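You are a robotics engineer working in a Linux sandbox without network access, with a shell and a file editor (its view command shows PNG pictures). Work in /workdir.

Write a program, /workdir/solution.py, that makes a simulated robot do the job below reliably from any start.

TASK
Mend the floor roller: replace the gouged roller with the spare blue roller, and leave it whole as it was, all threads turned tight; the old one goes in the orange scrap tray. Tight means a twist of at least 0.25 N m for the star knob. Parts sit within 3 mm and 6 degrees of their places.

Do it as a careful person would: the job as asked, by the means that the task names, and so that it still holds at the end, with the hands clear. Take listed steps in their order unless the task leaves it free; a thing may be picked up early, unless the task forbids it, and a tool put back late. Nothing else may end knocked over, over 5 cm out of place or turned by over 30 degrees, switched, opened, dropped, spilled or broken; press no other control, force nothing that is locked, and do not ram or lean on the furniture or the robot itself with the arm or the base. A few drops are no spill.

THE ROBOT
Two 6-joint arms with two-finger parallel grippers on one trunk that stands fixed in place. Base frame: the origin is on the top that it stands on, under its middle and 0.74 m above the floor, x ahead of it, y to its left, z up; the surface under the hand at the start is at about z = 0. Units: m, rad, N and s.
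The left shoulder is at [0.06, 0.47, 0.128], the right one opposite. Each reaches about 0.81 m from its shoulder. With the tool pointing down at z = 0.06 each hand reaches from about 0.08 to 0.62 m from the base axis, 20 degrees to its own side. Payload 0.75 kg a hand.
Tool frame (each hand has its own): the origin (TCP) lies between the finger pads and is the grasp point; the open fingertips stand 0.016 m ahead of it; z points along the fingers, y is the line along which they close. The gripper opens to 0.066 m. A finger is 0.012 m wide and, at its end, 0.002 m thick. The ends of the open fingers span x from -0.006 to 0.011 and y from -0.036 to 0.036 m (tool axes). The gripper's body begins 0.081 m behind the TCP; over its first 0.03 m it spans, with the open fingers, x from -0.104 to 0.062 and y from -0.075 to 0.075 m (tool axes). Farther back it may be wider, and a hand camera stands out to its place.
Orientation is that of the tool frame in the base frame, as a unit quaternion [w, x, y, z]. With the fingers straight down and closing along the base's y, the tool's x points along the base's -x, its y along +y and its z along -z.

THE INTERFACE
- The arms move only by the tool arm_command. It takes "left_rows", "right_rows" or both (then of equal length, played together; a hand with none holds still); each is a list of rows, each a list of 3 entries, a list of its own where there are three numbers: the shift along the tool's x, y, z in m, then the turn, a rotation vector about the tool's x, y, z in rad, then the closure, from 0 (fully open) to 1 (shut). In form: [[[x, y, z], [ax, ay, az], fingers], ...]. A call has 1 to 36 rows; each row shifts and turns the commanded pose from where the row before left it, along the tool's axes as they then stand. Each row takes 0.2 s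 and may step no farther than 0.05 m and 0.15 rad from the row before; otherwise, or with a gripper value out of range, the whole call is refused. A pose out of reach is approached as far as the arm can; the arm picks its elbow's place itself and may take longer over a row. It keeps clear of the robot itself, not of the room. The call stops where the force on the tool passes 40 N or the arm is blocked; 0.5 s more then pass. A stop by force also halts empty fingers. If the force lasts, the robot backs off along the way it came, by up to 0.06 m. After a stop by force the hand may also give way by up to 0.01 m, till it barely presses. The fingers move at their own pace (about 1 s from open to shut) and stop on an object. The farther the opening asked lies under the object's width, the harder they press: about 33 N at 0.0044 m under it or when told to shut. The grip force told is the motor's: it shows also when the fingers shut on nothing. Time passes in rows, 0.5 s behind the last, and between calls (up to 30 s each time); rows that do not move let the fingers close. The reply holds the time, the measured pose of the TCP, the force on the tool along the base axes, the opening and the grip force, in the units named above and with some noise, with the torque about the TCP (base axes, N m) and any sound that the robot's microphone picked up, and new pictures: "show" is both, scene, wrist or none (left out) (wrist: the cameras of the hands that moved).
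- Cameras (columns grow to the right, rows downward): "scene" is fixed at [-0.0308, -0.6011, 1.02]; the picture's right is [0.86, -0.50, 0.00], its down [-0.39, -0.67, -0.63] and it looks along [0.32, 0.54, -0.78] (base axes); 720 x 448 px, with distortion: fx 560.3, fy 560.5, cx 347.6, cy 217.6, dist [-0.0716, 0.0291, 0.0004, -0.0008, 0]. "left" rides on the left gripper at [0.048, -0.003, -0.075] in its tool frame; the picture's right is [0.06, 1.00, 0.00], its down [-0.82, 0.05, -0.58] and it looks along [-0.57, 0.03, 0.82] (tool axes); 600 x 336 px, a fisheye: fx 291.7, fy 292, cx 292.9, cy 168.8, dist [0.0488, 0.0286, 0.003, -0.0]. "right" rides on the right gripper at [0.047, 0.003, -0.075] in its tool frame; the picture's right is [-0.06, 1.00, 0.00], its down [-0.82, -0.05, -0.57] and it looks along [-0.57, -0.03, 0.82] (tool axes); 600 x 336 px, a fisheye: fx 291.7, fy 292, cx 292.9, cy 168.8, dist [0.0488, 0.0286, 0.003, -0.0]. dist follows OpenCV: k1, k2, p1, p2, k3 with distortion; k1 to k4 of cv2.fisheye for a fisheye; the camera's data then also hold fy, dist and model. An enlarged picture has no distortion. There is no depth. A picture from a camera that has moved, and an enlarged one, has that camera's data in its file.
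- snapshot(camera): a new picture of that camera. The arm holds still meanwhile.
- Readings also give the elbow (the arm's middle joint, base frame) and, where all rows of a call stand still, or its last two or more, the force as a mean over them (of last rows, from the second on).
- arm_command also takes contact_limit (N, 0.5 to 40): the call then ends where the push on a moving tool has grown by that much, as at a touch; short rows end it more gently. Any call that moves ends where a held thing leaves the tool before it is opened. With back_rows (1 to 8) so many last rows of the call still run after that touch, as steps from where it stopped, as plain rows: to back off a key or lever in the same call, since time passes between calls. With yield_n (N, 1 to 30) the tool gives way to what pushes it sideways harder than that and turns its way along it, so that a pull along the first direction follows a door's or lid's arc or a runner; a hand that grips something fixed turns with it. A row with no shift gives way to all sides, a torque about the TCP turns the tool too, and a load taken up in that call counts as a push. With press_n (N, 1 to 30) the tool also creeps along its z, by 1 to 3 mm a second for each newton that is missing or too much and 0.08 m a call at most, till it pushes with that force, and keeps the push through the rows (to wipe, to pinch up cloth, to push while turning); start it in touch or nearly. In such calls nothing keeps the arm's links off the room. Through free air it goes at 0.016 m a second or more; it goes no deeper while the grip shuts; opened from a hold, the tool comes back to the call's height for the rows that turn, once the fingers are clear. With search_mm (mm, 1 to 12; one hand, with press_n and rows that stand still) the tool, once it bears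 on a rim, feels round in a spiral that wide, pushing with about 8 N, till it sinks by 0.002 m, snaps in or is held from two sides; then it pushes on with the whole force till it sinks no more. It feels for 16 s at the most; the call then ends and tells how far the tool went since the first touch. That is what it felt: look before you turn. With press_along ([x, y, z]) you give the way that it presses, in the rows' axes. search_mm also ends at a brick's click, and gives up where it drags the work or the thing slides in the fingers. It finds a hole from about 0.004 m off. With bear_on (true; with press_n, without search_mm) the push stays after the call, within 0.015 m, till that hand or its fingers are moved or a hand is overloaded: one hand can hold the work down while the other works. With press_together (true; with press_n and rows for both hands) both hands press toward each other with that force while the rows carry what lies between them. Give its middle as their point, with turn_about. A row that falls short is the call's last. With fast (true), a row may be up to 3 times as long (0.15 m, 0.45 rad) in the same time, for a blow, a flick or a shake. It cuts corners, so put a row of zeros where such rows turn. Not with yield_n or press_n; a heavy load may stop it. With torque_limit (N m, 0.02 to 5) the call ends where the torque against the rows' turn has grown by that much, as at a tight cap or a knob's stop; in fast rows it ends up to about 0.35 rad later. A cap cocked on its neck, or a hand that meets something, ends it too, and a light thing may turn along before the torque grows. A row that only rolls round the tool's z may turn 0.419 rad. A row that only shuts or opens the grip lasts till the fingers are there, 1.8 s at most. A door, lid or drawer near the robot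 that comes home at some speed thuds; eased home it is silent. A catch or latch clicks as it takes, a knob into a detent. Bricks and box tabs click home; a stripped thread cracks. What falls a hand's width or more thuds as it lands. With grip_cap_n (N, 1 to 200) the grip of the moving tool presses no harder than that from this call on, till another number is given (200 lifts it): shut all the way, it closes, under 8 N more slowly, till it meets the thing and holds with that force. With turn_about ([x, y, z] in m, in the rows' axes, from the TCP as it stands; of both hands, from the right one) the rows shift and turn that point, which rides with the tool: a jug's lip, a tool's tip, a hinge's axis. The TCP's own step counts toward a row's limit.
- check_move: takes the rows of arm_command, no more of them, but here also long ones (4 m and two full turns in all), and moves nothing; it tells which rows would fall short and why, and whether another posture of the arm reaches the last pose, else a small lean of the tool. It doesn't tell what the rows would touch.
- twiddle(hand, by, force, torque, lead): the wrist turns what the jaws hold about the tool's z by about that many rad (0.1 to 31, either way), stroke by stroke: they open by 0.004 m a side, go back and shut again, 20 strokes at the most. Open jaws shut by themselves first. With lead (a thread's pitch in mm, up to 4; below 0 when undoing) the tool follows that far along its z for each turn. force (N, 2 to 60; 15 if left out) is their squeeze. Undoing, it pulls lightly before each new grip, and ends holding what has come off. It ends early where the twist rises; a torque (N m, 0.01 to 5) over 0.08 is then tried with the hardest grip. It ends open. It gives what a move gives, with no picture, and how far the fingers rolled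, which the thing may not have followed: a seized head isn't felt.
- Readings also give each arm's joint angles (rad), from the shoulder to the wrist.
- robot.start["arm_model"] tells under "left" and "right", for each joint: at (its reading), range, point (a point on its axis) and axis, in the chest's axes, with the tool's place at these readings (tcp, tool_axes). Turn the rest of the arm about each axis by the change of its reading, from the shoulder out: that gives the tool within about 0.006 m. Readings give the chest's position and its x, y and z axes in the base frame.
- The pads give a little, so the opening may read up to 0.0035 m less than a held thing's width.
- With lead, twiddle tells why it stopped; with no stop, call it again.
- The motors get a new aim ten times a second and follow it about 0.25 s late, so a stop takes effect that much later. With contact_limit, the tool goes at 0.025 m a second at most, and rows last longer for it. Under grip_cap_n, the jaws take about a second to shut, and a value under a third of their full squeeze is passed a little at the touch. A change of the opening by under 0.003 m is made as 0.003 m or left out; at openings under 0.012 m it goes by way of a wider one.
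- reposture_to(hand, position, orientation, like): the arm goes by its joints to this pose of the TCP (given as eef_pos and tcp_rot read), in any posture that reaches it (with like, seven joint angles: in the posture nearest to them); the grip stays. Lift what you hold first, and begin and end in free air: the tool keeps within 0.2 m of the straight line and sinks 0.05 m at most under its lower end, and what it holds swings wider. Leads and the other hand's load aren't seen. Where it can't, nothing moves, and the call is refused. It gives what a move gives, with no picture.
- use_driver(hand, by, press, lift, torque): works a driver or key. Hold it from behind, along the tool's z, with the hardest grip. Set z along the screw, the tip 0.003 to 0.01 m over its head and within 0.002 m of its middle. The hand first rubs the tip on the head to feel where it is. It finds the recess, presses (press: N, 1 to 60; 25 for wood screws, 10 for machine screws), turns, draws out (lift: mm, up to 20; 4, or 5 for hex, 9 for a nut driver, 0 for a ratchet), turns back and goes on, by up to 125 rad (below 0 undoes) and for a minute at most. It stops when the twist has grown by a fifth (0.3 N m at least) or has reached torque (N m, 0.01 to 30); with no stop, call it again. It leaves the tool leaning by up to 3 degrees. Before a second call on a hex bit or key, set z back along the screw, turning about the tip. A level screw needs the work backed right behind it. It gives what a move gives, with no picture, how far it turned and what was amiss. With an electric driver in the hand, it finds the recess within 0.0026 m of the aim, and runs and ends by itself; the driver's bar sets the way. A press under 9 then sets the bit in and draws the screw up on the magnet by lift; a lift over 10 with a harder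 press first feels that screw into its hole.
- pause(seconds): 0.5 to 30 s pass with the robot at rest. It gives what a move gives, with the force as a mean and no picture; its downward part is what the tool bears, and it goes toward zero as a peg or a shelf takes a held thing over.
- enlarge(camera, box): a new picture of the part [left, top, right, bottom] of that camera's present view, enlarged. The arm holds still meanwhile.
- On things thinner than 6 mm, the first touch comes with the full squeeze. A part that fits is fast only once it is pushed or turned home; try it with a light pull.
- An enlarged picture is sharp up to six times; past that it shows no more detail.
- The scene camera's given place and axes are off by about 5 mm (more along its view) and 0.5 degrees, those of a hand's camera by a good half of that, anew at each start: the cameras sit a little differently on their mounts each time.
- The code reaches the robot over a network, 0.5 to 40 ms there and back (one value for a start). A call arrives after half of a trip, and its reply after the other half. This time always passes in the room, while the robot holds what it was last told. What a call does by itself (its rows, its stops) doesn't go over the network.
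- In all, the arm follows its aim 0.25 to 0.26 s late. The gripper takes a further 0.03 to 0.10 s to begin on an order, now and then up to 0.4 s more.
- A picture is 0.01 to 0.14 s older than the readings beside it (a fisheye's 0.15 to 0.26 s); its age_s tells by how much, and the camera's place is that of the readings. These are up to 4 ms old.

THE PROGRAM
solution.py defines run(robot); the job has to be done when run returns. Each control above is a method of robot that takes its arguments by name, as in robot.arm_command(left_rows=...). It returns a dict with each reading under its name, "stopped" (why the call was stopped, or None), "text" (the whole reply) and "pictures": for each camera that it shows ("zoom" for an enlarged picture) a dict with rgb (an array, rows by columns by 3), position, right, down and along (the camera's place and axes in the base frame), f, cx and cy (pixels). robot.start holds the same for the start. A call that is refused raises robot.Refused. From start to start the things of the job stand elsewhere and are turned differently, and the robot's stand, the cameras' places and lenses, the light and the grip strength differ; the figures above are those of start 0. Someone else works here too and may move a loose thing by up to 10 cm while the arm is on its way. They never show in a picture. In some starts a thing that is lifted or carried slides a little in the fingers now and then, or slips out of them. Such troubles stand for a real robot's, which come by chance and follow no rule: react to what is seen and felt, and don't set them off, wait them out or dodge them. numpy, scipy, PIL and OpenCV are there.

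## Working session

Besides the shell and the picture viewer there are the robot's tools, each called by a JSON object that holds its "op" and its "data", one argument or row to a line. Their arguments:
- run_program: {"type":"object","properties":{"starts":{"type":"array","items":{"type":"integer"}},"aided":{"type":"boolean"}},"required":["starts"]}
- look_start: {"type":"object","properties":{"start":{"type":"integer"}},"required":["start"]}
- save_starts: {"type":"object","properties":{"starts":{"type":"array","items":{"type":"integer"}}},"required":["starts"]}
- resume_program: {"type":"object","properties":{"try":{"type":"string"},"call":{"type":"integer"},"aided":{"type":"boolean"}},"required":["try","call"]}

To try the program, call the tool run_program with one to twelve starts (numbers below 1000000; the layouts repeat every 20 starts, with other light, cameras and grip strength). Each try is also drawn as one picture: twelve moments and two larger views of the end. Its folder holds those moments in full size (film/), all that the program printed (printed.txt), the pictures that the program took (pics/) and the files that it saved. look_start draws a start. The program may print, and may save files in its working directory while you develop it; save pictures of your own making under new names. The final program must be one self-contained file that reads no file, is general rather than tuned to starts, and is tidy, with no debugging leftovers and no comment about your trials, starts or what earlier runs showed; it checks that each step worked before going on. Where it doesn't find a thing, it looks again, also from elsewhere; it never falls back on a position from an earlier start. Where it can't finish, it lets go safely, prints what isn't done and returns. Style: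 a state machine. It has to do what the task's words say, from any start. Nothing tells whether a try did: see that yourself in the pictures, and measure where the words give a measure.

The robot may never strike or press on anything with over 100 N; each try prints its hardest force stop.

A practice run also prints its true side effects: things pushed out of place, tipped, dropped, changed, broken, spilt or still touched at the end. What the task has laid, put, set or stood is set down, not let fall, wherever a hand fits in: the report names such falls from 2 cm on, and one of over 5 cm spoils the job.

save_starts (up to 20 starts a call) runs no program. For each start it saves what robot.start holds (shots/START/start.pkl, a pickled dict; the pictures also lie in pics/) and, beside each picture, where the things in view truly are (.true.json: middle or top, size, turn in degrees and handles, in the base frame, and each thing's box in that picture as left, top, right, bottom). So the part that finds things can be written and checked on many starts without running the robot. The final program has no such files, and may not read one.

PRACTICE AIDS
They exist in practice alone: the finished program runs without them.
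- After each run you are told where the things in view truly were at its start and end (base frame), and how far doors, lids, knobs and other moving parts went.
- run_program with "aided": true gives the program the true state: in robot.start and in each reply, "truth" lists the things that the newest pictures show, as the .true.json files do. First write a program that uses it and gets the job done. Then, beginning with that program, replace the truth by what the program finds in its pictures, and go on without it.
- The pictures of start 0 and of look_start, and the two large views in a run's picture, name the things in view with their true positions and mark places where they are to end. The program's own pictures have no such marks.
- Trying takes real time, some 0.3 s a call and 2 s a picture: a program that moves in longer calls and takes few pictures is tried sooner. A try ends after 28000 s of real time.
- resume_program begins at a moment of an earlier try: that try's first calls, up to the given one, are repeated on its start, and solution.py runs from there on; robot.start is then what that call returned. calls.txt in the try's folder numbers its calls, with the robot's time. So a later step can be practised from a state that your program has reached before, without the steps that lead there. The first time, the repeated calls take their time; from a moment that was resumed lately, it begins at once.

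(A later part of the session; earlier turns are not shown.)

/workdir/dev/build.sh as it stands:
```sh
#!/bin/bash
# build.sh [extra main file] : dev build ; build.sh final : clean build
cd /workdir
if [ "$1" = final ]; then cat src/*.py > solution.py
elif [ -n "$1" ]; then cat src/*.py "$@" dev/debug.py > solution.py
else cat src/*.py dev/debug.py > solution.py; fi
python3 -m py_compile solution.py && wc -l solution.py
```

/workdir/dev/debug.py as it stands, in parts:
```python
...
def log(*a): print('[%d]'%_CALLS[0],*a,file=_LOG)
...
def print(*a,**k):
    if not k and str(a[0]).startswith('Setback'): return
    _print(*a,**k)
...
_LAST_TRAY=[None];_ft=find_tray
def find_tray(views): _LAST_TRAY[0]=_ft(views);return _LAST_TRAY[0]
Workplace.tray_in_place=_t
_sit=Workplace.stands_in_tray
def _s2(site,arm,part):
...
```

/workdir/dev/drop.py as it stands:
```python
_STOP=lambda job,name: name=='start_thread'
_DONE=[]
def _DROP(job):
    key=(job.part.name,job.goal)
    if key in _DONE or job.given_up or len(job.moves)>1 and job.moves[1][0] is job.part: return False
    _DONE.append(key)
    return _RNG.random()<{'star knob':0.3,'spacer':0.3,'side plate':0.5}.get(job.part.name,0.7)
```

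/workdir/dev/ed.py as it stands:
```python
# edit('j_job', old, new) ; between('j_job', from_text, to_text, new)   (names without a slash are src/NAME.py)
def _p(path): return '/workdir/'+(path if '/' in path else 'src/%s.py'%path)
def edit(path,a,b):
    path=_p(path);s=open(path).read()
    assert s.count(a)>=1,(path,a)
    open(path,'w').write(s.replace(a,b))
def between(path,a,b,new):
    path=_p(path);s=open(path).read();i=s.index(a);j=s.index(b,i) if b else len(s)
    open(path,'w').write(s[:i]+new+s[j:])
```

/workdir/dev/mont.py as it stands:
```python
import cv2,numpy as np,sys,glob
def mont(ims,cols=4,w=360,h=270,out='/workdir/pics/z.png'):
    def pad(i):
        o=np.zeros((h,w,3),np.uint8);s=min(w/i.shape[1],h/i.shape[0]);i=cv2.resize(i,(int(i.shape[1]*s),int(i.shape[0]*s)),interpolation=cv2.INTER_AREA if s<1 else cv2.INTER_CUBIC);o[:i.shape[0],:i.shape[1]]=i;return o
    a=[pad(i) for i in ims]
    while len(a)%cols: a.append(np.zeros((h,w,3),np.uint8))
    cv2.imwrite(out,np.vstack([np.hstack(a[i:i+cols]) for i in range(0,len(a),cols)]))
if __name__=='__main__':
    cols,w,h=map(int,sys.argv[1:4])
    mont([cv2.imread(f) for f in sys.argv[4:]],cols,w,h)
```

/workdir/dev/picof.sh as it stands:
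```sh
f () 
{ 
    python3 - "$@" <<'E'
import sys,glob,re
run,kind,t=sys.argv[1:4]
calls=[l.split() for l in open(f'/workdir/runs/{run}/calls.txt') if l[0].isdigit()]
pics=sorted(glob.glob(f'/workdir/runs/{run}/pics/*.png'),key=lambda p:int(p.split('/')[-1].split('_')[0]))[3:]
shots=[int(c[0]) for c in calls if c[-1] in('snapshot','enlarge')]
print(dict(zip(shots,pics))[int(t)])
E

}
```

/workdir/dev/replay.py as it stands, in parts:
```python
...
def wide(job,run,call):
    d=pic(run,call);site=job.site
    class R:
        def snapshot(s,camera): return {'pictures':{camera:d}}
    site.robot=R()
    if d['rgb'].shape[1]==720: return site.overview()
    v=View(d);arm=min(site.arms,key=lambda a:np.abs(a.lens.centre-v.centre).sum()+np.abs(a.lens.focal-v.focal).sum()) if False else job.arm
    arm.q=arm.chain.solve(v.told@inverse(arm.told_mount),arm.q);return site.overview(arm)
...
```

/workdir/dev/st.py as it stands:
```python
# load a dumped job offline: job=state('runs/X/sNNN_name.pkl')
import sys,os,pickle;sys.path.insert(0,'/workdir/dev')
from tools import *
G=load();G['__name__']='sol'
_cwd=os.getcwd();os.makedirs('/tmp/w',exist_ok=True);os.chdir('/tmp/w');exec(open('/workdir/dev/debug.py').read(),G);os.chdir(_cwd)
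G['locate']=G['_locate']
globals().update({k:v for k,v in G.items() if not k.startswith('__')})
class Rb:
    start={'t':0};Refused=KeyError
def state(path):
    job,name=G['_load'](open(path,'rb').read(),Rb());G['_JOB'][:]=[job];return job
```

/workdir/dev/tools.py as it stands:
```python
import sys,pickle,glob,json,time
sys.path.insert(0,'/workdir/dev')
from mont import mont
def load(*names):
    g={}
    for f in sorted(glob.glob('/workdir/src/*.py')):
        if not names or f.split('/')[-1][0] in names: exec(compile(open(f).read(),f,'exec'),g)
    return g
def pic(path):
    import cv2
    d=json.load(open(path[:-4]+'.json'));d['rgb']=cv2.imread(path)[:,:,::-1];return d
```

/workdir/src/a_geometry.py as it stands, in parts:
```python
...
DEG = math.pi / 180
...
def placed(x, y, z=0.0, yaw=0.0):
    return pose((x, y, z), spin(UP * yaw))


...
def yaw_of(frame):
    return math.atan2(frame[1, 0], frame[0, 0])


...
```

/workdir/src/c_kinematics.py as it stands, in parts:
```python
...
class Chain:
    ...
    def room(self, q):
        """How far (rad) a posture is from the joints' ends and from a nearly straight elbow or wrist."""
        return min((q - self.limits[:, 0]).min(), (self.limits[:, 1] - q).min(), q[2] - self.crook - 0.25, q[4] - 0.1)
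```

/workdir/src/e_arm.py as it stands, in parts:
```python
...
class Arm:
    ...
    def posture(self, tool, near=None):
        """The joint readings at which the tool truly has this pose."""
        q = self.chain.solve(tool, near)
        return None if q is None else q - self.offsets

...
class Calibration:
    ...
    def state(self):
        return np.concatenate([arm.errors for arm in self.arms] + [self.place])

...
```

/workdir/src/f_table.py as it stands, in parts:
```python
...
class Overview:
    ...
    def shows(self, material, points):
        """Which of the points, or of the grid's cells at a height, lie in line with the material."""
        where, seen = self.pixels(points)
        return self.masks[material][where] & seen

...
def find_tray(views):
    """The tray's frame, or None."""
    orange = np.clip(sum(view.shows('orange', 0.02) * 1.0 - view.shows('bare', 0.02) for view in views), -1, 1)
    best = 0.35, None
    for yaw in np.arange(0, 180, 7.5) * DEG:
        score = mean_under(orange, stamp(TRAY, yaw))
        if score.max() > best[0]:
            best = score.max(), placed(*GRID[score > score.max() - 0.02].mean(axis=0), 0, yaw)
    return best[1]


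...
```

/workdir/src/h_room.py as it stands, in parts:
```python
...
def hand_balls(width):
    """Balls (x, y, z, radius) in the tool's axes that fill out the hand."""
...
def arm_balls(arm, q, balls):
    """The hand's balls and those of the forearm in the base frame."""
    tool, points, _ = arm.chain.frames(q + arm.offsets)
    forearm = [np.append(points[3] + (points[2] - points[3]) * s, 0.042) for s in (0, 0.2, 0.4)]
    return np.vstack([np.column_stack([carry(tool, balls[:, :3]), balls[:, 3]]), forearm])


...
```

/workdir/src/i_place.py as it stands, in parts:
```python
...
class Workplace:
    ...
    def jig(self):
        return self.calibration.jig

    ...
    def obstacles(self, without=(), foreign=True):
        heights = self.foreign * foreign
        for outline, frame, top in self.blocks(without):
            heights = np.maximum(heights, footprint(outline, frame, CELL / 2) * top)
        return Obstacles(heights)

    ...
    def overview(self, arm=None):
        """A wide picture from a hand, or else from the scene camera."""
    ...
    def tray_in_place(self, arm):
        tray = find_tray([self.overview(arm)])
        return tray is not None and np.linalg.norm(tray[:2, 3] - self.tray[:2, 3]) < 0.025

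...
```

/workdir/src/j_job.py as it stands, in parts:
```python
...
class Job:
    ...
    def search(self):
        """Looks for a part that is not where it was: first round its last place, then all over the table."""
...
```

```bash
cd /workdir && awk '/^\[21[5-9]\]|^\[22[0-9]\]|^\[23[0-3]\]|^\[25[2-9]\]|^\[26[0-6]\]/' runs/028_start265/log.txt | sed -E 's/lead \[[^]]*\]//; s/Mz.*t6 [-0-9.]+//; s/miss \[[^]]*\] \[[^]]*\]//' | cut -c1-140; for s in 263 265; do grep -B4 "tray in place False" runs/028_start$s/log.txt | cut -c1-110; done; . dev/picof.sh; python3 dev/mont.py 2 600 336 $(f 028_start263 x 150) $(f 028_start265 x 150) $(f 028_start260 x 149) $(f 027_start230 x 153)
```

```text
[215]   grasp l 1 t 392 [438. 190.  27.]   F [ 0.  1. -8.]  w 46.4 g 0
[216]   grasp l 2 t 393 [439. 189.  19.]   F [ 1. -1.  5.]  w 46.4 g 0
[217]   grasp l 1 t 394 [439. 189.  19.]   F [ 2. -2.  5.]  w 35.3 g 33
[217]    hold [-0.8 -0.   0.5] [-0.3 -0.1 -0.1]
[217] == lift spacer -> axle left t 394 cpu 20
[218]   lift l 4 t 396 [440. 189.  48.]  held [138.2 137.2  29.1]  F [-1.  0. -7.]  w 35.3 g 33
[218] == bring spacer -> axle left t 396 cpu 20
[219]    sync True dt 0.7 moved [ 0. -0. -1. -0. -1. -0.] None
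[220]   travel l 22 t 402 [302.  52. 263.]  held [ -0.4   0.7 243.5]  F [  7. -17.   6.]  w 35.3 g 33
[221]    fit 38 SPACER score 0.72 n 189 moved [0.1 0.1 0.2] [ 0. -0.  0.]
[222]    fit 39 jig score 0.71 n 386 moved [-0.2  0.5 -1. ] [-0.1 -0.1  0. ]
[222]    chi2 13
[222]    hold [-0.7  0.1  0.8] [-0.3 -0.1 -0.1]
[222] == thread_on spacer -> axle left t 402 cpu 21
[223]   thread_on l 1 t 403 [303.  52. 257.]  held [ -0.1   0.3 238.3]  F [-4.  9. -4.]  w 35.3 g 33
[224]   thread_on l 1 t 404 [303.  51. 259.]  held [  0.2  -0.6 240.5]  F [  7. -14.   5.]  w 35.3 g 33
[225]   hover l 2 t 405 [303.  51. 254.]  held [  0.3  -0.1 235.2]  F [  7. -16.   7.]  w 35.3 g 33
[226]   hover l 1 t 406 [303.  51. 251.]  held [  0.6  -0.5 232.4]  F [-2.  4. -0.]  w 35.3 g 33
[227]   hover l 1 t 406 [302.  53. 253.]  held [ -0.3   1.1 234. ]  F [  7. -13.   4.]  w 35.3 g 33
[228]   hover l 1 t 407 [302.  53. 253.]  held [ -0.3   1.2 234. ]  F [-5. 11. -6.]  w 35.3 g 33
[229]   pass_rim l 4 t 408 [303.  52. 241.]  held [  0.6   0.2 221.8]  F [ 2. -3.  6.]  w 35.3 g 33
[230]   hover l 2 t 409 [303.  51. 234.]  held [  0.2  -0.1 214.9]  F [  7. -15.   6.]  w 35.3 g 33
[231]   hover l 1 t 410 [303.  51. 231.]  held [ -0.   -0.1 212.4]  F [-1.  3.  1.]  w 35.3 g 33
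[232]   hover l 1 t 411 [302.  52. 231.]  held [ -0.2   0.3 212.3]  F [ 2. -4. -4.]  w 35.3 g 33
[233]   hover l 1 t 412 [303.  51. 233.]  held [  0.4  -0.6 214.3]  F [ 0. -1. -4.]  w 35.3 g 34
[252]   hover l 1 t 430 [301.  51. 232.]  held [ -1.1  -0.  213.6]  F [  6. -12.   3.]  w 35.3 g 33
[253]   pass_rim l 4 t 431 [302.  51. 228.]  held [ -0.1  -0.6 208.9]  F [  6. -13.   5.]  w 35.3 g 33
[253]    !! Setback('the spacer does not go over the axle')
[253] == recover spacer -> axle left t 431 cpu 21
[253] == lift spacer -> axle left t 431 cpu 21
[254]   lift l 5 t 432 [303.  50. 264.]  held [  0.3  -1.8 245.3]  F [-4. 14. -8.]  w 35.3 g 33
[254] == bring spacer -> axle left t 432 cpu 21
[255]    sync True dt 0.8 moved [ 0.  1. -3. -0.  2. -0.] None
[256]   travel l 7 t 436 [302.  51. 262.]  held [ -0.6  -0.8 243.2]  F [  7. -16.   7.]  w 35.3 g 33
[257]    fit 40 SPACER score 0.70 n 191 moved [ 0.  -0.1  0. ] [0.1 0.1 0. ]
[258]    fit 41 jig score 0.70 n 388 moved [ 0.2 -0.6 -0. ] [-0.1 -0.1  0. ]
[258]    chi2 2
[258]    hold [-0.7 -0.   0.8] [-0.2  0.  -0.1]
[258] == thread_on spacer -> axle left t 436 cpu 22
[259]   thread_on l 1 t 437 [302.  52. 257.]  held [ -0.3   0.4 238. ]  F [ 2. -5.  5.]  w 35.3 g 33
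[260]   thread_on l 1 t 438 [303.  52. 260.]  held [  0.8   0.2 241.4]  F [  5. -10.   3.]  w 35.3 g 33
[261]   hover l 2 t 439 [303.  52. 251.]  held [  0.5  -0.  232.4]  F [ 0. -1.  5.]  w 35.3 g 33
[262]   hover l 1 t 440 [303.  53. 252.]  held [  0.1   1.  232.9]  F [ 0.  1. -5.]  w 35.3 g 33
[263]   hover l 1 t 440 [304.  49. 253.]  held [  1.7  -2.2 234.4]  F [-5. 12. -7.]  w 35.3 g 33
[264]   hover l 1 t 441 [303.  50. 253.]  held [  0.6  -1.8 234.5]  F [  6. -14.   5.]  w 35.3 g 34
[265]   pass_rim l 4 t 442 [302.  51. 244.]  held [ -0.1  -0.6 225.1]  F [  8. -15.   5.]  w 35.3 g 33
[266]   hover l 3 t 443 [303.  51. 234.]  held [  0.3  -1.2 215.1]  F [ 0. -2.  5.]  w 35.3 g 33
[147] == check_tray gouged roller -> tray right t 300 cpu 18
[148]    sync True dt 0.7 moved [ 0. -0. -1.  2. -0. -1.] None
[149]   travel r 16 t 305 [ 298. -268.  241.] miss [-0.7 -1.7  1.1] [0.2 0.1 0.1] held [  99.  -272.7  191.8] 
[150]    reply snapshot None None ['taken']
[150]    tray in place False None
[147] == check_tray gouged roller -> tray right t 290 cpu 15
[148]    sync True dt 0.8 moved [ 0.  1. -4.  2.  3. -2.] None
[149]   travel r 19 t 296 [ 394. -220.  239.] miss [-1.1 -1.2 -1.1] [0.2 0.  0.4] held [  98.3 -272.8  191.9] 
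[150]    reply snapshot None None ['taken']
[150]    tray in place False None
```

View /workdir/pics/z.png

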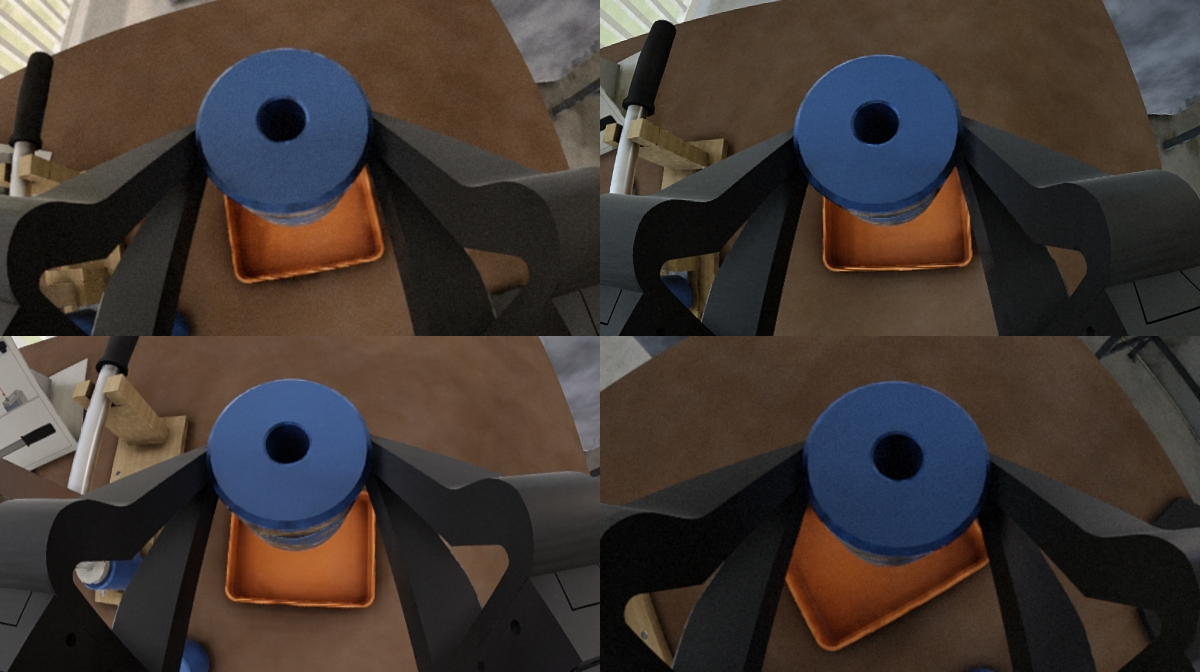

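```bash
cd /workdir && awk '/^\[22[3-9]\]|^\[23[0-9]\]|^\[24[0-9]\]|^\[25[0-3]\]|^\[26[5-9]\]|^\[27[0-6]\]/' runs/028_start265/log.txt | grep "pass_rim\|thread_on l" | sed -E 's/Mz.*//; s/t [0-9]+ \[[^]]*\]//' | cut -c1-170
cat > /tmp/e.py <<'E'
from ed import *
edit('f_table','''def find_tray(views):
    """The tray's frame, or None."""
''','''def find_tray(views, least=0.35):
    """The tray's frame; None unless at `least` that share of it shows."""
''')
edit('f_table','    best = 0.35, None\n','    best = least, None\n')
edit('i_place','find_tray([self.overview(arm)])','find_tray([self.overview(arm)], 0.15)')
edit('dev/debug.py','def find_tray(views): _LAST_TRAY[0]=_ft(views)','def find_tray(*a): _LAST_TRAY[0]=_ft(*a)')
E
dev/py /tmp/e.py
cat > dev/trayeval.py <<'E'
from replay import *
import glob
for p in sorted(glob.glob('/workdir/runs/02[78]_*/s*_tray.pkl')):
    if 'stray' in p: continue
    run=p.split('/')[-2];call=int(p.split('/')[-1][1:4]);job=state(p);site=job.site
    hand=wide(job,run,call+1);f=find_tray([hand],0.15)
    print(run[4:],None if f is None else ((f[:2,3]-site.tray[:2,3])*1e3).round(0),end='; ')
E
dev/py dev/trayeval.py
```

```text
[223]   thread_on l 1  miss [-0.2  0.1 -1.7] [0.3 0.1 0.1] held [ -0.1   0.3 238.3] lead [ 1. -6. -2. -5. -7.  3.] F [-4.  9. -4.] 
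[224]   thread_on l 1  miss [ 0.2 -0.6  0.5] [0.  0.1 0.1] held [  0.2  -0.6 240.5] lead [  2. -36.   7.  -1. -11.   2.] F [  7. -14.   5.] 
[229]   pass_rim l 4  miss [ 0.6  0.2 -1.2] [ 0.1 -0.   0. ] held [  0.6   0.2 221.8] lead [ 2. -5. -3. -4. -4.  6.] F [ 2. -3.  6.] 
[234]   pass_rim l 4  miss [ 0.3 -0.1  4.1] [-0.6 -0.3 -0.2] held [  0.3  -0.3 208.1] lead [  3. -25.   1.  -7.  -4.   9.] F [  6. -12.   5.] 
[236]   pass_rim l 4  miss [ 0.3 -0.5  2.8] [-0.5 -0.2 -0. ] held [  0.4  -0.7 206.8] lead [  2. -27.   0.  -6.  -2.   6.] F [  6. -14.   5.] 
[240]   pass_rim l 4  miss [ 0.4 -0.   3.1] [-0.7 -0.2  0.1] held [  0.5   1.1 207.1] lead [  3. -24.  -3.  -6.   0.   3.] F [  5. -11.   4.] 
[245]   pass_rim l 4  miss [ 0.5 -0.   4.7] [-0.4 -0.5  0.2] held [  0.6  -1.5 208.7] lead [ -1. -27.   5.  -1.  -9.   1.] F [  5. -11.   6.] 
[250]   pass_rim l 4  miss [-0.4  0.   4.9] [-0.6 -0.  -0.1] held [  0.9  -0.2 208.9] lead [  2. -24.   3. -11.  -7.   9.] F [  5. -11.   5.] 
[253]   pass_rim l 4  miss [ 1.2 -0.4  4.9] [-0.5 -0.2  0.1] held [ -0.1  -0.6 208.9] lead [  2. -29.  11.  -1. -12.   7.] F [  6. -13.   5.] 
[265]   pass_rim l 4  miss [-0.1 -0.4  2.1] [-0.5 -0.1 -0.2] held [ -0.1  -0.6 225.1] lead [  3. -28.  -2.  -8.  -1.   8.] F [  8. -15.   5.] 
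[270]   pass_rim l 4  miss [-0.6  0.1  5.9] [-0.6 -0.6 -0.1] held [ -0.4  -0.1 209.9] lead [ -3. -22.   1.   5.  -4.   4.] F [  8. -15.   7.] 
[275]   pass_rim l 4  miss [0.5 0.1 1.5] [-0.2 -0.1  0.1] held [  0.5   0.  205.5] lead [  1. -31.   2.  -6.  -7.   4.] F [  6. -15.   5.] 
[276]   thread_on l 6  miss [ 0.1 -0.6  1.1] [-0.1 -0.2 -0.2] held [  0.1  -0.6 148.1] lead [ 1. -5.  1. -4. -5.  7.] F [ 0. -2.  4.] 
start221 [-1. -2.]; start224 [-3.  2.]; start226 [-1.  5.]; start227 [-7. -2.]; start228 [-10.   3.]; start230 [ 5. 13.]; start233 [-21. -15.]; start235 [-6. -2.]; start236 [-3.  5.]; start238 [ 0. -2.]; start241 [ 0. -3.]; start250 [-3. 11.]; start260 [-4.  0.]; start262 [-9. -1.]; start263 [-2.  3.]; start265 [2. 1.]; start269 [-6.  1.]; start270 [-3.  6.]; start271 [-7.  3.]; start272 [-6.  0.]; start274 [0. 1.]; start277 [3. 1.]; start279 [-8.  5.]; start290 [-4.  2.]; 
```

```bash
cd /workdir && cat > dev/sunk.py <<'E'
import re,sys,glob,collections
out=collections.defaultdict(list)
for p in sorted(glob.glob('/workdir/runs/%s/log.txt'%sys.argv[1])):
    part=None
    for l in open(p):
        m=re.search(r'== thread_on (.*?) ->',l)
        if m: part=m[1]
        m=re.search(r'pass_rim .*miss \[(.*?)\].*held \[(.*?)\]',l)
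        if m:
            z=float(m[2].split()[2]);goal=z-float(m[1].split()[2]);rim=min((230,221,211),key=lambda r:abs(r-7-goal))
            out[('roller' if 'roller' in part else part,rim)].append(round(rim-z,1))
for k,v in sorted(out.items()): v.sort();print(k,len(v),[x for x in v if x<5.2],'median',v[len(v)//2])
E
python3 dev/sunk.py '02[2678]_*'
```

```text
('roller', 211) 94 [2.8, 4.3, 4.3, 4.8, 4.8, 4.9, 5.0, 5.0, 5.0, 5.0, 5.1] median 6.5
('roller', 230) 97 [2.6, 2.8, 3.1, 3.2, 4.2, 4.7, 4.8] median 6.6
('side plate', 221) 54 [-2.9, -0.2, 1.1, 1.7, 1.9, 3.6, 4.0, 4.1, 4.8, 5.1, 5.1] median 6.4
('side plate', 230) 47 [4.8, 5.0, 5.1] median 7.0
('spacer', 211) 64 [1.1, 1.6, 2.1, 2.1, 2.3, 2.3, 2.9, 2.9, 3.4, 3.7, 3.9, 3.9, 4.0, 4.1, 4.2, 4.2, 4.3, 4.3, 4.5, 4.9, 5.1] median 6.2
('spacer', 230) 47 [4.6, 4.9] median 7.1
```

```bash
cd /workdir && dev/build.sh dev/drop.py
```

```text
2271 solution.py
```

{"op": "run_program", "data": {
  "starts": [0,1,4,6,7,10,13,15],
  "aided": true
}}

```text
start 0: the program ran to its end; ended at 1228 s after 751 calls; force stops 0; side effects: jr roller1 was dropped, not set down; jr roller2 was dropped, not set down; jr gouged was dropped, not set down; picture: runs/029_start0/film.png
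truly, at the start (base frame, m): blue roller middle [0.3, 0.05, 0.049], turned -90.0 degrees; nylon spacer middle [0.3, 0.05, 0.082], turned -90.0 degrees; spare blue roller middle [0.198, -0.027, 0.029], turned 62.0 degrees; nylon spacer middle [0.3, 0.05, 0.148], turned -90.0 degrees; blue roller middle [0.3, 0.05, 0.181], turned -90.0 degrees; side plate bar middle [0.321, 0.05, 0.215], turned -90.0 degrees; star knob middle [0.3, 0.05, 0.233], turned -90.0 degrees; gouged roller middle [0.3, 0.05, 0.115], turned -90.0 degrees; scrap top [0.331, -0.153, 0.004], turned 88.0 degrees; roller leaflet middle [0.502, 0.407, 0.133], turned -74.0 degrees; orange scrap tray middle [0.331, -0.153, 0.015], turned 88.0 degrees
truly, at the end (base frame, m): blue roller middle [0.299, 0.05, 0.049], turned -90.0 degrees; nylon spacer middle [0.3, 0.05, 0.082], turned -90.0 degrees; spare blue roller middle [0.3, 0.05, 0.115], turned -64.0 degrees; nylon spacer middle [0.3, 0.05, 0.148], turned -91.0 degrees; blue roller middle [0.3, 0.05, 0.181], turned 61.0 degrees; side plate bar middle [0.253, 0.139, 0.016], turned 91.0 degrees; star knob middle [0.347, 0.299, 0.014], turned -79.0 degrees; gouged roller middle [0.339, -0.157, 0.033], turned -131.0 degrees; scrap top [0.334, -0.155, 0.004], turned 87.0 degrees; roller leaflet middle [0.502, 0.407, 0.133], turned -74.0 degrees
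Not done: putting the side plate on the axle; putting the star knob on the axle.
real 1130 s, calls 751

start 1: the program ran to its end; ended at 800 s after 464 calls; force stops 0; side effects: jr knob is still touched; jr gouged was dropped, not set down; picture: runs/029_start1/film.png
truly, at the start (base frame, m): blue roller middle [0.25, 0.1, 0.049], turned -90.0 degrees; nylon spacer middle [0.25, 0.1, 0.082], turned -90.0 degrees; spare blue roller middle [0.285, -0.016, 0.029], turned -58.0 degrees; nylon spacer middle [0.25, 0.1, 0.148], turned -90.0 degrees; blue roller middle [0.25, 0.1, 0.181], turned -90.0 degrees; side plate bar middle [0.271, 0.1, 0.215], turned -90.0 degrees; star knob middle [0.25, 0.1, 0.233], turned -90.0 degrees; gouged roller middle [0.25, 0.1, 0.115], turned -90.0 degrees; scrap top [0.241, -0.163, 0.004], turned -126.0 degrees; hand roller frame middle [0.4, 0.1, 0.121], turned -90.0 degrees; roller leaflet middle [0.482, 0.433, 0.133], turned -90.0 degrees; orange scrap tray middle [0.241, -0.163, 0.015], turned -126.0 degrees
truly, at the end (base frame, m): blue roller middle [0.25, 0.1, 0.049], turned -90.0 degrees; nylon spacer middle [0.25, 0.1, 0.082], turned -90.0 degrees; spare blue roller middle [0.25, 0.1, 0.115], turned -2.0 degrees; nylon spacer middle [0.25, 0.1, 0.148], turned -94.0 degrees; blue roller middle [0.25, 0.101, 0.181], turned -72.0 degrees; side plate bar middle [0.271, 0.1, 0.215], turned -90.0 degrees; star knob middle [0.25, 0.101, 0.25], turned 97.0 degrees; gouged roller middle [0.247, -0.16, 0.028], turned -68.0 degrees; scrap top [0.249, -0.165, 0.004], turned -130.0 degrees; hand roller frame middle [0.399, 0.1, 0.121], turned -90.0 degrees; orange scrap tray middle [0.249, -0.165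, 0.015], turned -130.0 degrees; roller leaflet middle [0.482, 0.433, 0.133], turned -90.0 degrees
dev stop at start_thread
real 824 s, calls 464

start 4: the program ran to its end; ended at 639 s after 388 calls; force stops 0; side effects: jr knob is still touched; jr gouged was dropped, not set down; picture: runs/029_start4/film.png
truly, at the start (base frame, m): blue roller middle [0.3, 0.0, 0.049], turned -90.0 degrees; nylon spacer middle [0.3, 0.0, 0.082], turned -90.0 degrees; spare blue roller middle [0.199, -0.067, 0.029], turned -21.0 degrees; nylon spacer middle [0.3, 0.0, 0.148], turned -90.0 degrees; blue roller middle [0.3, 0.0, 0.181], turned -90.0 degrees; side plate bar middle [0.321, 0.0, 0.215], turned -90.0 degrees; star knob middle [0.3, 0.0, 0.233], turned -90.0 degrees; gouged roller middle [0.3, 0.0, 0.115], turned -90.0 degrees; scrap top [0.253, -0.28, 0.004], turned 46.0 degrees; roller leaflet middle [0.528, 0.359, 0.133], turned -106.0 degrees; hand roller frame middle [0.45, 0.0, 0.121], turned -90.0 degrees; orange scrap tray middle [0.253, -0.28, 0.015], turned 46.0 degrees
truly, at the end (base frame, m): blue roller middle [0.3, 0.0, 0.049], turned -90.0 degrees; nylon spacer middle [0.3, -0.001, 0.082], turned -90.0 degrees; spare blue roller middle [0.3, 0.0, 0.115], turned 147.0 degrees; nylon spacer middle [0.3, -0.001, 0.148], turned -73.0 degrees; blue roller middle [0.3, -0.001, 0.181], turned -58.0 degrees; side plate bar middle [0.321, 0.0, 0.215], turned -90.0 degrees; star knob middle [0.3, 0.0, 0.248], turned -102.0 degrees; gouged roller middle [0.216, -0.289, 0.028], turned -114.0 degrees; scrap top [0.248, -0.276, 0.004], turned 44.0 degrees; hand roller frame middle [0.449, 0.0, 0.121], turned -90.0 degrees;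 orange scrap tray middle [0.248, -0.276, 0.015], turned 44.0 degrees
dev stop at start_thread
real 679 s, calls 388

start 6: the program ran to its end; ended at 1296 s after 715 calls; force stops 0; side effects: jr roller2 on the floor; picture: runs/029_start6/film.png
truly, at the start (base frame, m): blue roller middle [0.25, 0.05, 0.049], turned -90.0 degrees; nylon spacer middle [0.25, 0.05, 0.082], turned -90.0 degrees; spare blue roller middle [0.185, -0.089, 0.029], turned -45.0 degrees; nylon spacer middle [0.25, 0.05, 0.148], turned -90.0 degrees; blue roller middle [0.25, 0.05, 0.181], turned -90.0 degrees; side plate bar middle [0.271, 0.05, 0.215], turned -90.0 degrees; star knob middle [0.25, 0.05, 0.233], turned -90.0 degrees; gouged roller middle [0.25, 0.05, 0.115], turned -90.0 degrees; scrap top [0.35, -0.22, 0.004], turned -90.0 degrees; roller leaflet middle [0.462, 0.381, 0.133], turned -95.0 degrees; hand roller frame middle [0.4, 0.05, 0.121], turned -90.0 degrees; orange scrap tray middle [0.35, -0.22, 0.015], turned -90.0 degrees
truly, at the end (base frame, m): blue roller middle [0.251, 0.05, 0.049], turned -89.0 degrees; nylon spacer middle [0.251, 0.05, 0.082], turned -89.0 degrees; spare blue roller middle [0.251, 0.05, 0.115], turned -122.0 degrees; nylon spacer middle [0.251, 0.05, 0.148], turned -90.0 degrees; side plate bar middle [0.25, 0.241, 0.004], turned -31.0 degrees; star knob middle [0.113, 0.102, 0.014], turned -105.0 degrees; gouged roller middle [0.351, -0.223, 0.033], turned -121.0 degrees; scrap top [0.351, -0.224, 0.004], turned -91.0 degrees; roller leaflet middle [0.466, 0.395, 0.133], turned -94.0 degrees; orange scrap tray middle [0.351, -0.224, 0.015], turned -91.0 degrees
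Not done: putting the outer roller on the axle; putting the side plate on the axle; putting the star knob on the axle.
real 1064 s, calls 715

start 7: the program ran to its end; ended at 458 s after 177 calls; force stops 0; side effects: none; picture: runs/029_start7/film.png
truly, at the start (base frame, m): blue roller middle [0.3, 0.05, 0.049], turned -90.0 degrees; nylon spacer middle [0.3, 0.05, 0.082], turned -90.0 degrees; spare blue roller middle [0.298, -0.054, 0.029], turned -157.0 degrees; nylon spacer middle [0.3, 0.05, 0.148], turned -90.0 degrees; blue roller middle [0.3, 0.05, 0.181], turned -90.0 degrees; side plate bar middle [0.321, 0.05, 0.215], turned -90.0 degrees; star knob middle [0.3, 0.05, 0.233], turned -90.0 degrees; gouged roller middle [0.3, 0.05, 0.115], turned -90.0 degrees; scrap top [0.4, -0.22, 0.004], turned -90.0 degrees; roller leaflet middle [0.56, 0.38, 0.133], turned -85.0 degrees; orange scrap tray middle [0.4, -0.22, 0.015], turned -90.0 degrees
truly, at the end (base frame, m): blue roller middle [0.3, 0.05, 0.049], turned -90.0 degrees; nylon spacer middle [0.3, 0.05, 0.082], turned -90.0 degrees; spare blue roller middle [0.298, -0.054, 0.029], turned -157.0 degrees; nylon spacer middle [0.3, 0.05, 0.148], turned -90.0 degrees; blue roller middle [0.3, 0.05, 0.181], turned -90.0 degrees; side plate bar middle [0.321, 0.05, 0.215], turned -90.0 degrees; star knob middle [0.485, 0.139, 0.016], turned -102.0 degrees; gouged roller middle [0.3, 0.05, 0.115], turned -90.0 degrees; scrap top [0.4, -0.22, 0.004], turned -90.0 degrees; roller leaflet middle [0.561, 0.38, 0.133], turned -85.0 degrees; orange scrap tray middle [0.4, -0.22, 0.015], turned -90.0 degrees
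Not done: putting the star knob aside; putting the side plate aside; putting the outer roller aside; putting the spacer aside; putting the gouged roller in the scrap tray; putting the spare roller on the axle; putting the spacer on the axle; putting the outer roller on the axle; putting the side plate on the axle; putting the star knob on the axle.
real 599 s, calls 177

start 10: the program ran to its end; ended at 894 s after 476 calls; force stops 0; side effects: jr gouged was dropped, not set down; jr roller2 was dropped, not set down; picture: runs/029_start10/film.png
truly, at the start (base frame, m): blue roller middle [0.2, 0.1, 0.049], turned -90.0 degrees; spare blue roller middle [0.205, -0.027, 0.029], turned -39.0 degrees; nylon spacer middle [0.2, 0.1, 0.148], turned -90.0 degrees; blue roller middle [0.2, 0.1, 0.181], turned -90.0 degrees; side plate bar middle [0.221, 0.1, 0.215], turned -90.0 degrees; star knob middle [0.2, 0.1, 0.233], turned -90.0 degrees; gouged roller middle [0.2, 0.1, 0.115], turned -90.0 degrees; scrap top [0.3, -0.17, 0.004], turned -90.0 degrees; hand roller frame middle [0.35, 0.1, 0.121], turned -90.0 degrees; roller leaflet middle [0.384, 0.392, 0.133], turned -107.0 degrees; orange scrap tray middle [0.3, -0.17, 0.015], turned -90.0 degrees
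truly, at the end (base frame, m): blue roller middle [0.2, 0.099, 0.049], turned -90.0 degrees; nylon spacer middle [0.2, 0.099, 0.082], turned -90.0 degrees; spare blue roller middle [0.2, 0.1, 0.115], turned -28.0 degrees; nylon spacer middle [0.2, 0.1, 0.148], turned 147.0 degrees; blue roller middle [0.2, 0.1, 0.181], turned -95.0 degrees; side plate bar middle [0.221, 0.099, 0.215], turned -90.0 degrees; star knob middle [0.059, 0.14, 0.016], turned -80.0 degrees; gouged roller middle [0.306, -0.168, 0.033], turned -133.0 degrees; scrap top [0.3, -0.17, 0.004], turned -90.0 degrees; roller leaflet middle [0.384, 0.392, 0.133], turned -107.0 degrees; hand roller frame middle [0.349, 0.1, 0.121], turned -90.0 degrees
Not done: putting the star knob aside; putting the star knob on the axle.
real 882 s, calls 476

start 13: the program ran to its end; ended at 829 s after 459 calls; force stops 0; side effects: none; picture: runs/029_start13/film.png
truly, at the start (base frame, m): blue roller middle [0.25, 0.05, 0.049], turned -90.0 degrees; nylon spacer middle [0.25, 0.05, 0.082], turned -90.0 degrees; spare blue roller middle [0.277, -0.048, 0.029], turned -110.0 degrees; nylon spacer middle [0.25, 0.05, 0.148], turned -90.0 degrees; blue roller middle [0.25, 0.05, 0.181], turned -90.0 degrees; side plate bar middle [0.271, 0.05, 0.215], turned -90.0 degrees; star knob middle [0.25, 0.05, 0.233], turned -90.0 degrees; gouged roller middle [0.25, 0.05, 0.115], turned -90.0 degrees; scrap top [0.294, -0.187, 0.004], turned -1.0 degrees; roller leaflet middle [0.478, 0.388, 0.133], turned -82.0 degrees; orange scrap tray middle [0.294, -0.187, 0.015], turned -1.0 degrees
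truly, at the end (base frame, m): 
Not done: putting the side plate on the axle; putting the star knob on the axle.
real 867 s, calls 459

start 15: the program ran to its end; ended at 457 s after 255 calls; force stops 0; side effects: none; picture: runs/029_start15/film.png
truly, at the start (base frame, m): blue roller middle [0.3, 0.05, 0.049], turned -90.0 degrees; nylon spacer middle [0.3, 0.05, 0.082], turned -90.0 degrees; spare blue roller middle [0.336, 0.148, 0.029], turned -44.0 degrees; nylon spacer middle [0.3, 0.05, 0.148], turned -90.0 degrees; blue roller middle [0.3, 0.05, 0.181], turned -90.0 degrees; side plate bar middle [0.321, 0.05, 0.215], turned -90.0 degrees; star knob middle [0.3, 0.05, 0.233], turned -90.0 degrees; gouged roller middle [0.3, 0.05, 0.115], turned -90.0 degrees; scrap top [0.217, -0.165, 0.004], turned 165.0 degrees; hand roller frame middle [0.45, 0.05, 0.121], turned -90.0 degrees; orange scrap tray middle [0.217, -0.165, 0.015], turned 165.0 degrees
truly, at the end (base frame, m): 
Not done: putting the spare roller aside; putting the spare roller on the axle; putting the spacer on the axle; putting the outer roller on the axle; putting the side plate on the axle; putting the star knob on the axle.
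real 525 s, calls 255
```

```bash
cd /workdir && dev/py dev/drops.py '029_*' | sed -E 's/( x)+/ x+/g; s/<[0-9]+ (search|plan): ([^>]{12})[^>]*>/<\1 \2>/g; s/\[ +/[/g; s/\. +/,/g;s/\.\]/]/g' | cut -c1-520
```

```text
029_start0 
  [96] DROP side plate: found[226, 139, 0] t0.0 
  [122] DROP outer roller: found[347, 162, -1] t90 ENDS 
  [200] DROP gouged roller: caught [0,0,86] lean 0 
  [240] DROP spare roller: found[224, -129, 2] t90 
  [339] DROP outer roller: found[115, 108, 2] t0.0 
  [389] DROP side plate: true[253, 139, 16] t90 x+ <search side plate d> x+ found[472, 204, 1] t0.0 <plan no arm can m> <plan no arm can m> x+ <search side plate d> x+ <search side plate d> x+ <search side plate d> GIVEUP | end give_up
029_start1 
  [80] DROP star knob: true[109, 298, 16] t51 x+ found[118, 297, -4] t54 
  [147] DROP side plate: true[280, 238, 4] t0 caught [0,0,211] lean 0 <161 grasp: fingers have not caught the side plate> found[263, 235, 2] t0.0 
  [187] DROP outer roller: true[186, -331, 24] t90 found[192, -326, 0] t90 
  [234] DROP spacer: true[163, 236, 4] t0 found[166, 238, 4] t0.0 
  [260] DROP gouged roller: true[246, -158, 28] t90 x+ found[252, -150, 6] t90 
  [291] DROP spare roller: true[231, -11, 24] t90 found[236, -4, 1] t90 true[191, 301, 4] t0 x+ found[195, 302, 4] t0.0 | end start_thread
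029_start4 
  [113] SLIP outer roller: true[198, 239, 29] t0 found[194, 241, 1] t0.0 
  [157] DROP gouged roller: true[216, -289, 28] t90 x+ found[218, -286, 5] t90 
  [189] DROP spare roller: true[-42, -209, 29] t0 x+ found[-38, -209, 1] t0.0 
  [245] DROP spacer: true[348, -148, 4] t0 found[351, -144, 1] t0.0 
  [293] DROP outer roller: true[-12, 194, 24] t90 found[-14, 193, 2] t90 | end start_thread
029_start6 
  [112] SLIP outer roller: true[117, 223, 29] t0 found[114, 227, 1] t0.0 
  [178] DROP spare roller: true[431, -105, 24] t90 found[429, -99, 0] t90 ENDS 
  [236] SLIP spare roller: true[176, -166, 24] t90 found[172, -163, 2] t90 
  [329] DROP outer roller: true[364, -352, -712] t96 true[343, -382, -716] t90 x+ <search outer roller> x+ <search outer roller> x+ <search outer roller> x+ <search outer roller> x+ <search outer roller> x+ <search outer roller> GIVEUP | end give_up
029_start7 
  [80] DROP star knob: true[485, 139, 16] t51 x+ found[489, 139, -3] t54 <plan no arm can m> x+ found[488, 139, -5] t54 <plan no arm can m> <plan no arm can m> x+ found[489, 139, -5] t54 <plan no arm can m> <plan no arm can m> x+ found[487, 140, -3] t54 <plan no arm can m> GIVEUP | end give_up
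029_start10 <11 survey: floor roller does not show> 
  [142] DROP outer roller: true[115, -166, 29] t0 found[113, -164, 5] t0.0 
  [169] DROP spacer: true[75, 231, 4] t0 x+ found[76, 234, 1] t0.0 
  [208] DROP gouged roller: true[200, 100, 115] t0 caught [0,0,86] lean 0 
  [306] DROP outer roller: true[-39, -80, 24] t90 <search right out of> found[-42, -78, 3] t90 ENDS true[59, 140, 16] t51 found[55, 135, -6] t54 <plan no arm can m> <plan no arm can m> found[56, 136, -4] t54 <plan no arm can m> <plan no arm can m> found[56, 136, -6] t54 <plan no arm can m> <plan no arm can m> found[56, 136, -4] t54 <plan no arm can m> GIVEUP | end give_up
029_start13 
  [80] DROP star knob: true[165, 274, 16] t52 x+ found[-180, -215, 3] t90 <plan no arm can m> x+ found[183, 274, -7] t54 
  [162] DROP side plate: true[128, 200, 4] t0 found[130, 185, 0] t0.0 
  [246] DROP spare roller: true[318, -62, 24] t90 found[322, -65, 1] t90 ENDS ENDS 
  [410] DROP side plate: found[461, 143, 1] t0.0 <plan no arm can m> found[419, 141, 1] t0.0 <plan no arm can m> <plan no arm can m> found[419, 141, 1] t0.0 <plan no arm can m> <plan no arm can m> found[420, 140, 0] t0.0 <plan no arm can m> GIVEUP | end give_up
029_start15 
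  [112] DROP outer roller: true[261, 214, 24] t90 found[270, 209, 3] t90 
  [157] DROP spacer: found[76, 136, 2] t0.0 
  [206] DROP spare roller: found[395, 118, -2] t90 <plan no arm can m> found[395, 118, -1] t90 <plan no arm can m> <plan no arm can m> found[396, 118, -1] t90 <plan no arm can m> <plan no arm can m> found[396, 118, -1] t90 <plan no arm can m> GIVEUP | end give_up
```

```bash
cd /workdir && cat > dev/why.py <<'E'
from st import *
import glob,re
def last_plan(run):
    L=open('/workdir/runs/%s/log.txt'%run).read()
    c=int(re.findall(r'\[(\d+)\]\s+!! Setback\(.no arm',L)[-1]);return state('/workdir/runs/%s/s%03d_plan.pkl'%(run,c))
if __name__=='__main__':
  for run in sys.argv[1:]:
    job=last_plan(run);part=job.part;site=job.site
    print(run,part.name,part.where,(part.frame[:3,3]*1e3).round(0),'yaw %.0f'%(yaw_of(part.frame)/DEG),'t',part.kind.tipped,'goal',job.goal,'jig',site.jig[:2,3].round(2))
    for foreign in (1,0):
      obs=site.obstacles([part,part.where],foreign=foreign)
      for arm in site.arms:
        row=[]
        for kind in part.kinds:
            if kind.tipped!=part.kind.tipped: continue
            for g in kind.grasps:
                for turn in kind.turns:
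                    res=[]
                    for up in (0,kind.standoff):
                        q=arm.posture(part.frame@turn@placed(0,0,up)@g)
                        if q is None: res.append('far');continue
                        gaps=obs.gaps(arm_balls(arm,q,hand_balls(kind.opening)));res.append('r%.2f g%d#%d'%(arm.chain.room(q),gaps.min()*1e3,gaps.argmin()))
                    row.append(res[0])
        print('  foreign',foreign,arm.name,' | '.join(row))
E
dev/py dev/why.py 029_start7 029_start10 029_start13 029_start15 | cut -c1-260
```

```text
029_start7 star knob table [487. 140.  -3.] yaw 52 t 54 goal table jig [0.3  0.05]
  foreign 1 left r0.36 g-42#15 | r0.42 g-11#15
  foreign 1 right far | far
  foreign 0 left r0.36 g22#0 | r0.42 g22#1
  foreign 0 right far | far
029_start10 star knob table [ 56. 136.  -4.] yaw -113 t 54 goal table jig [0.2 0.1]
  foreign 1 left r0.19 g-21#14 | r0.87 g-28#12
  foreign 1 right r0.52 g-21#14 | r0.39 g-28#12
  foreign 0 left r0.19 g-21#14 | r0.87 g-28#12
  foreign 0 right r0.52 g-21#14 | r0.39 g-28#12
029_start13 side plate table [420. 140.  -0.] yaw 2 t 0.0 goal axle jig [0.26 0.05]
  foreign 1 left r0.67 g-25#10 | r0.18 g-42#15 | r0.23 g-35#15 | r0.68 g-25#8 | r0.50 g-25#8 | r0.64 g-25#8 | r0.66 g-25#10 | r0.48 g-30#10
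  foreign 1 right far | far | far | far | far | far | far | far
  foreign 0 left r0.67 g-25#10 | r0.18 g-15#8 | r0.23 g-15#10 | r0.68 g-25#8 | r0.50 g-20#10 | r0.64 g-25#8 | r0.66 g-25#10 | r0.48 g-20#8
  foreign 0 right far | far | far | far | far | far | far | far
029_start15 spare roller table [396. 119.  -1.] yaw 4 t 90 goal table jig [0.31 0.05]
  foreign 1 left far | r0.76 g-30#7 | r0.18 g-30#7 | r0.78 g-30#6 | r0.68 g-6#14 | r0.29 g-42#15 | r0.75 g-15#12 | r0.58 g-22#11 | r0.56 g-28#12 | r0.76 g-7#11 | r0.28 g-42#15 | r0.67 g-6#14
  foreign 1 right far | r0.05 g-30#7 | far | far | far | r-0.04 g-30#8 | far | far | far | far | r0.07 g-31#13 | far
  foreign 0 left far | r0.76 g-30#7 | r0.18 g-30#7 | r0.78 g-30#6 | r0.68 g6#12 | r0.29 g-42#15 | r0.75 g-15#12 | r0.58 g-22#11 | r0.56 g-28#12 | r0.76 g-7#11 | r0.28 g-42#15 | r0.67 g21#0
  foreign 0 right far | r0.05 g-30#7 | far | far | far | r-0.04 g-30#8 | far | far | far | far | r0.07 g-31#13 | far
```

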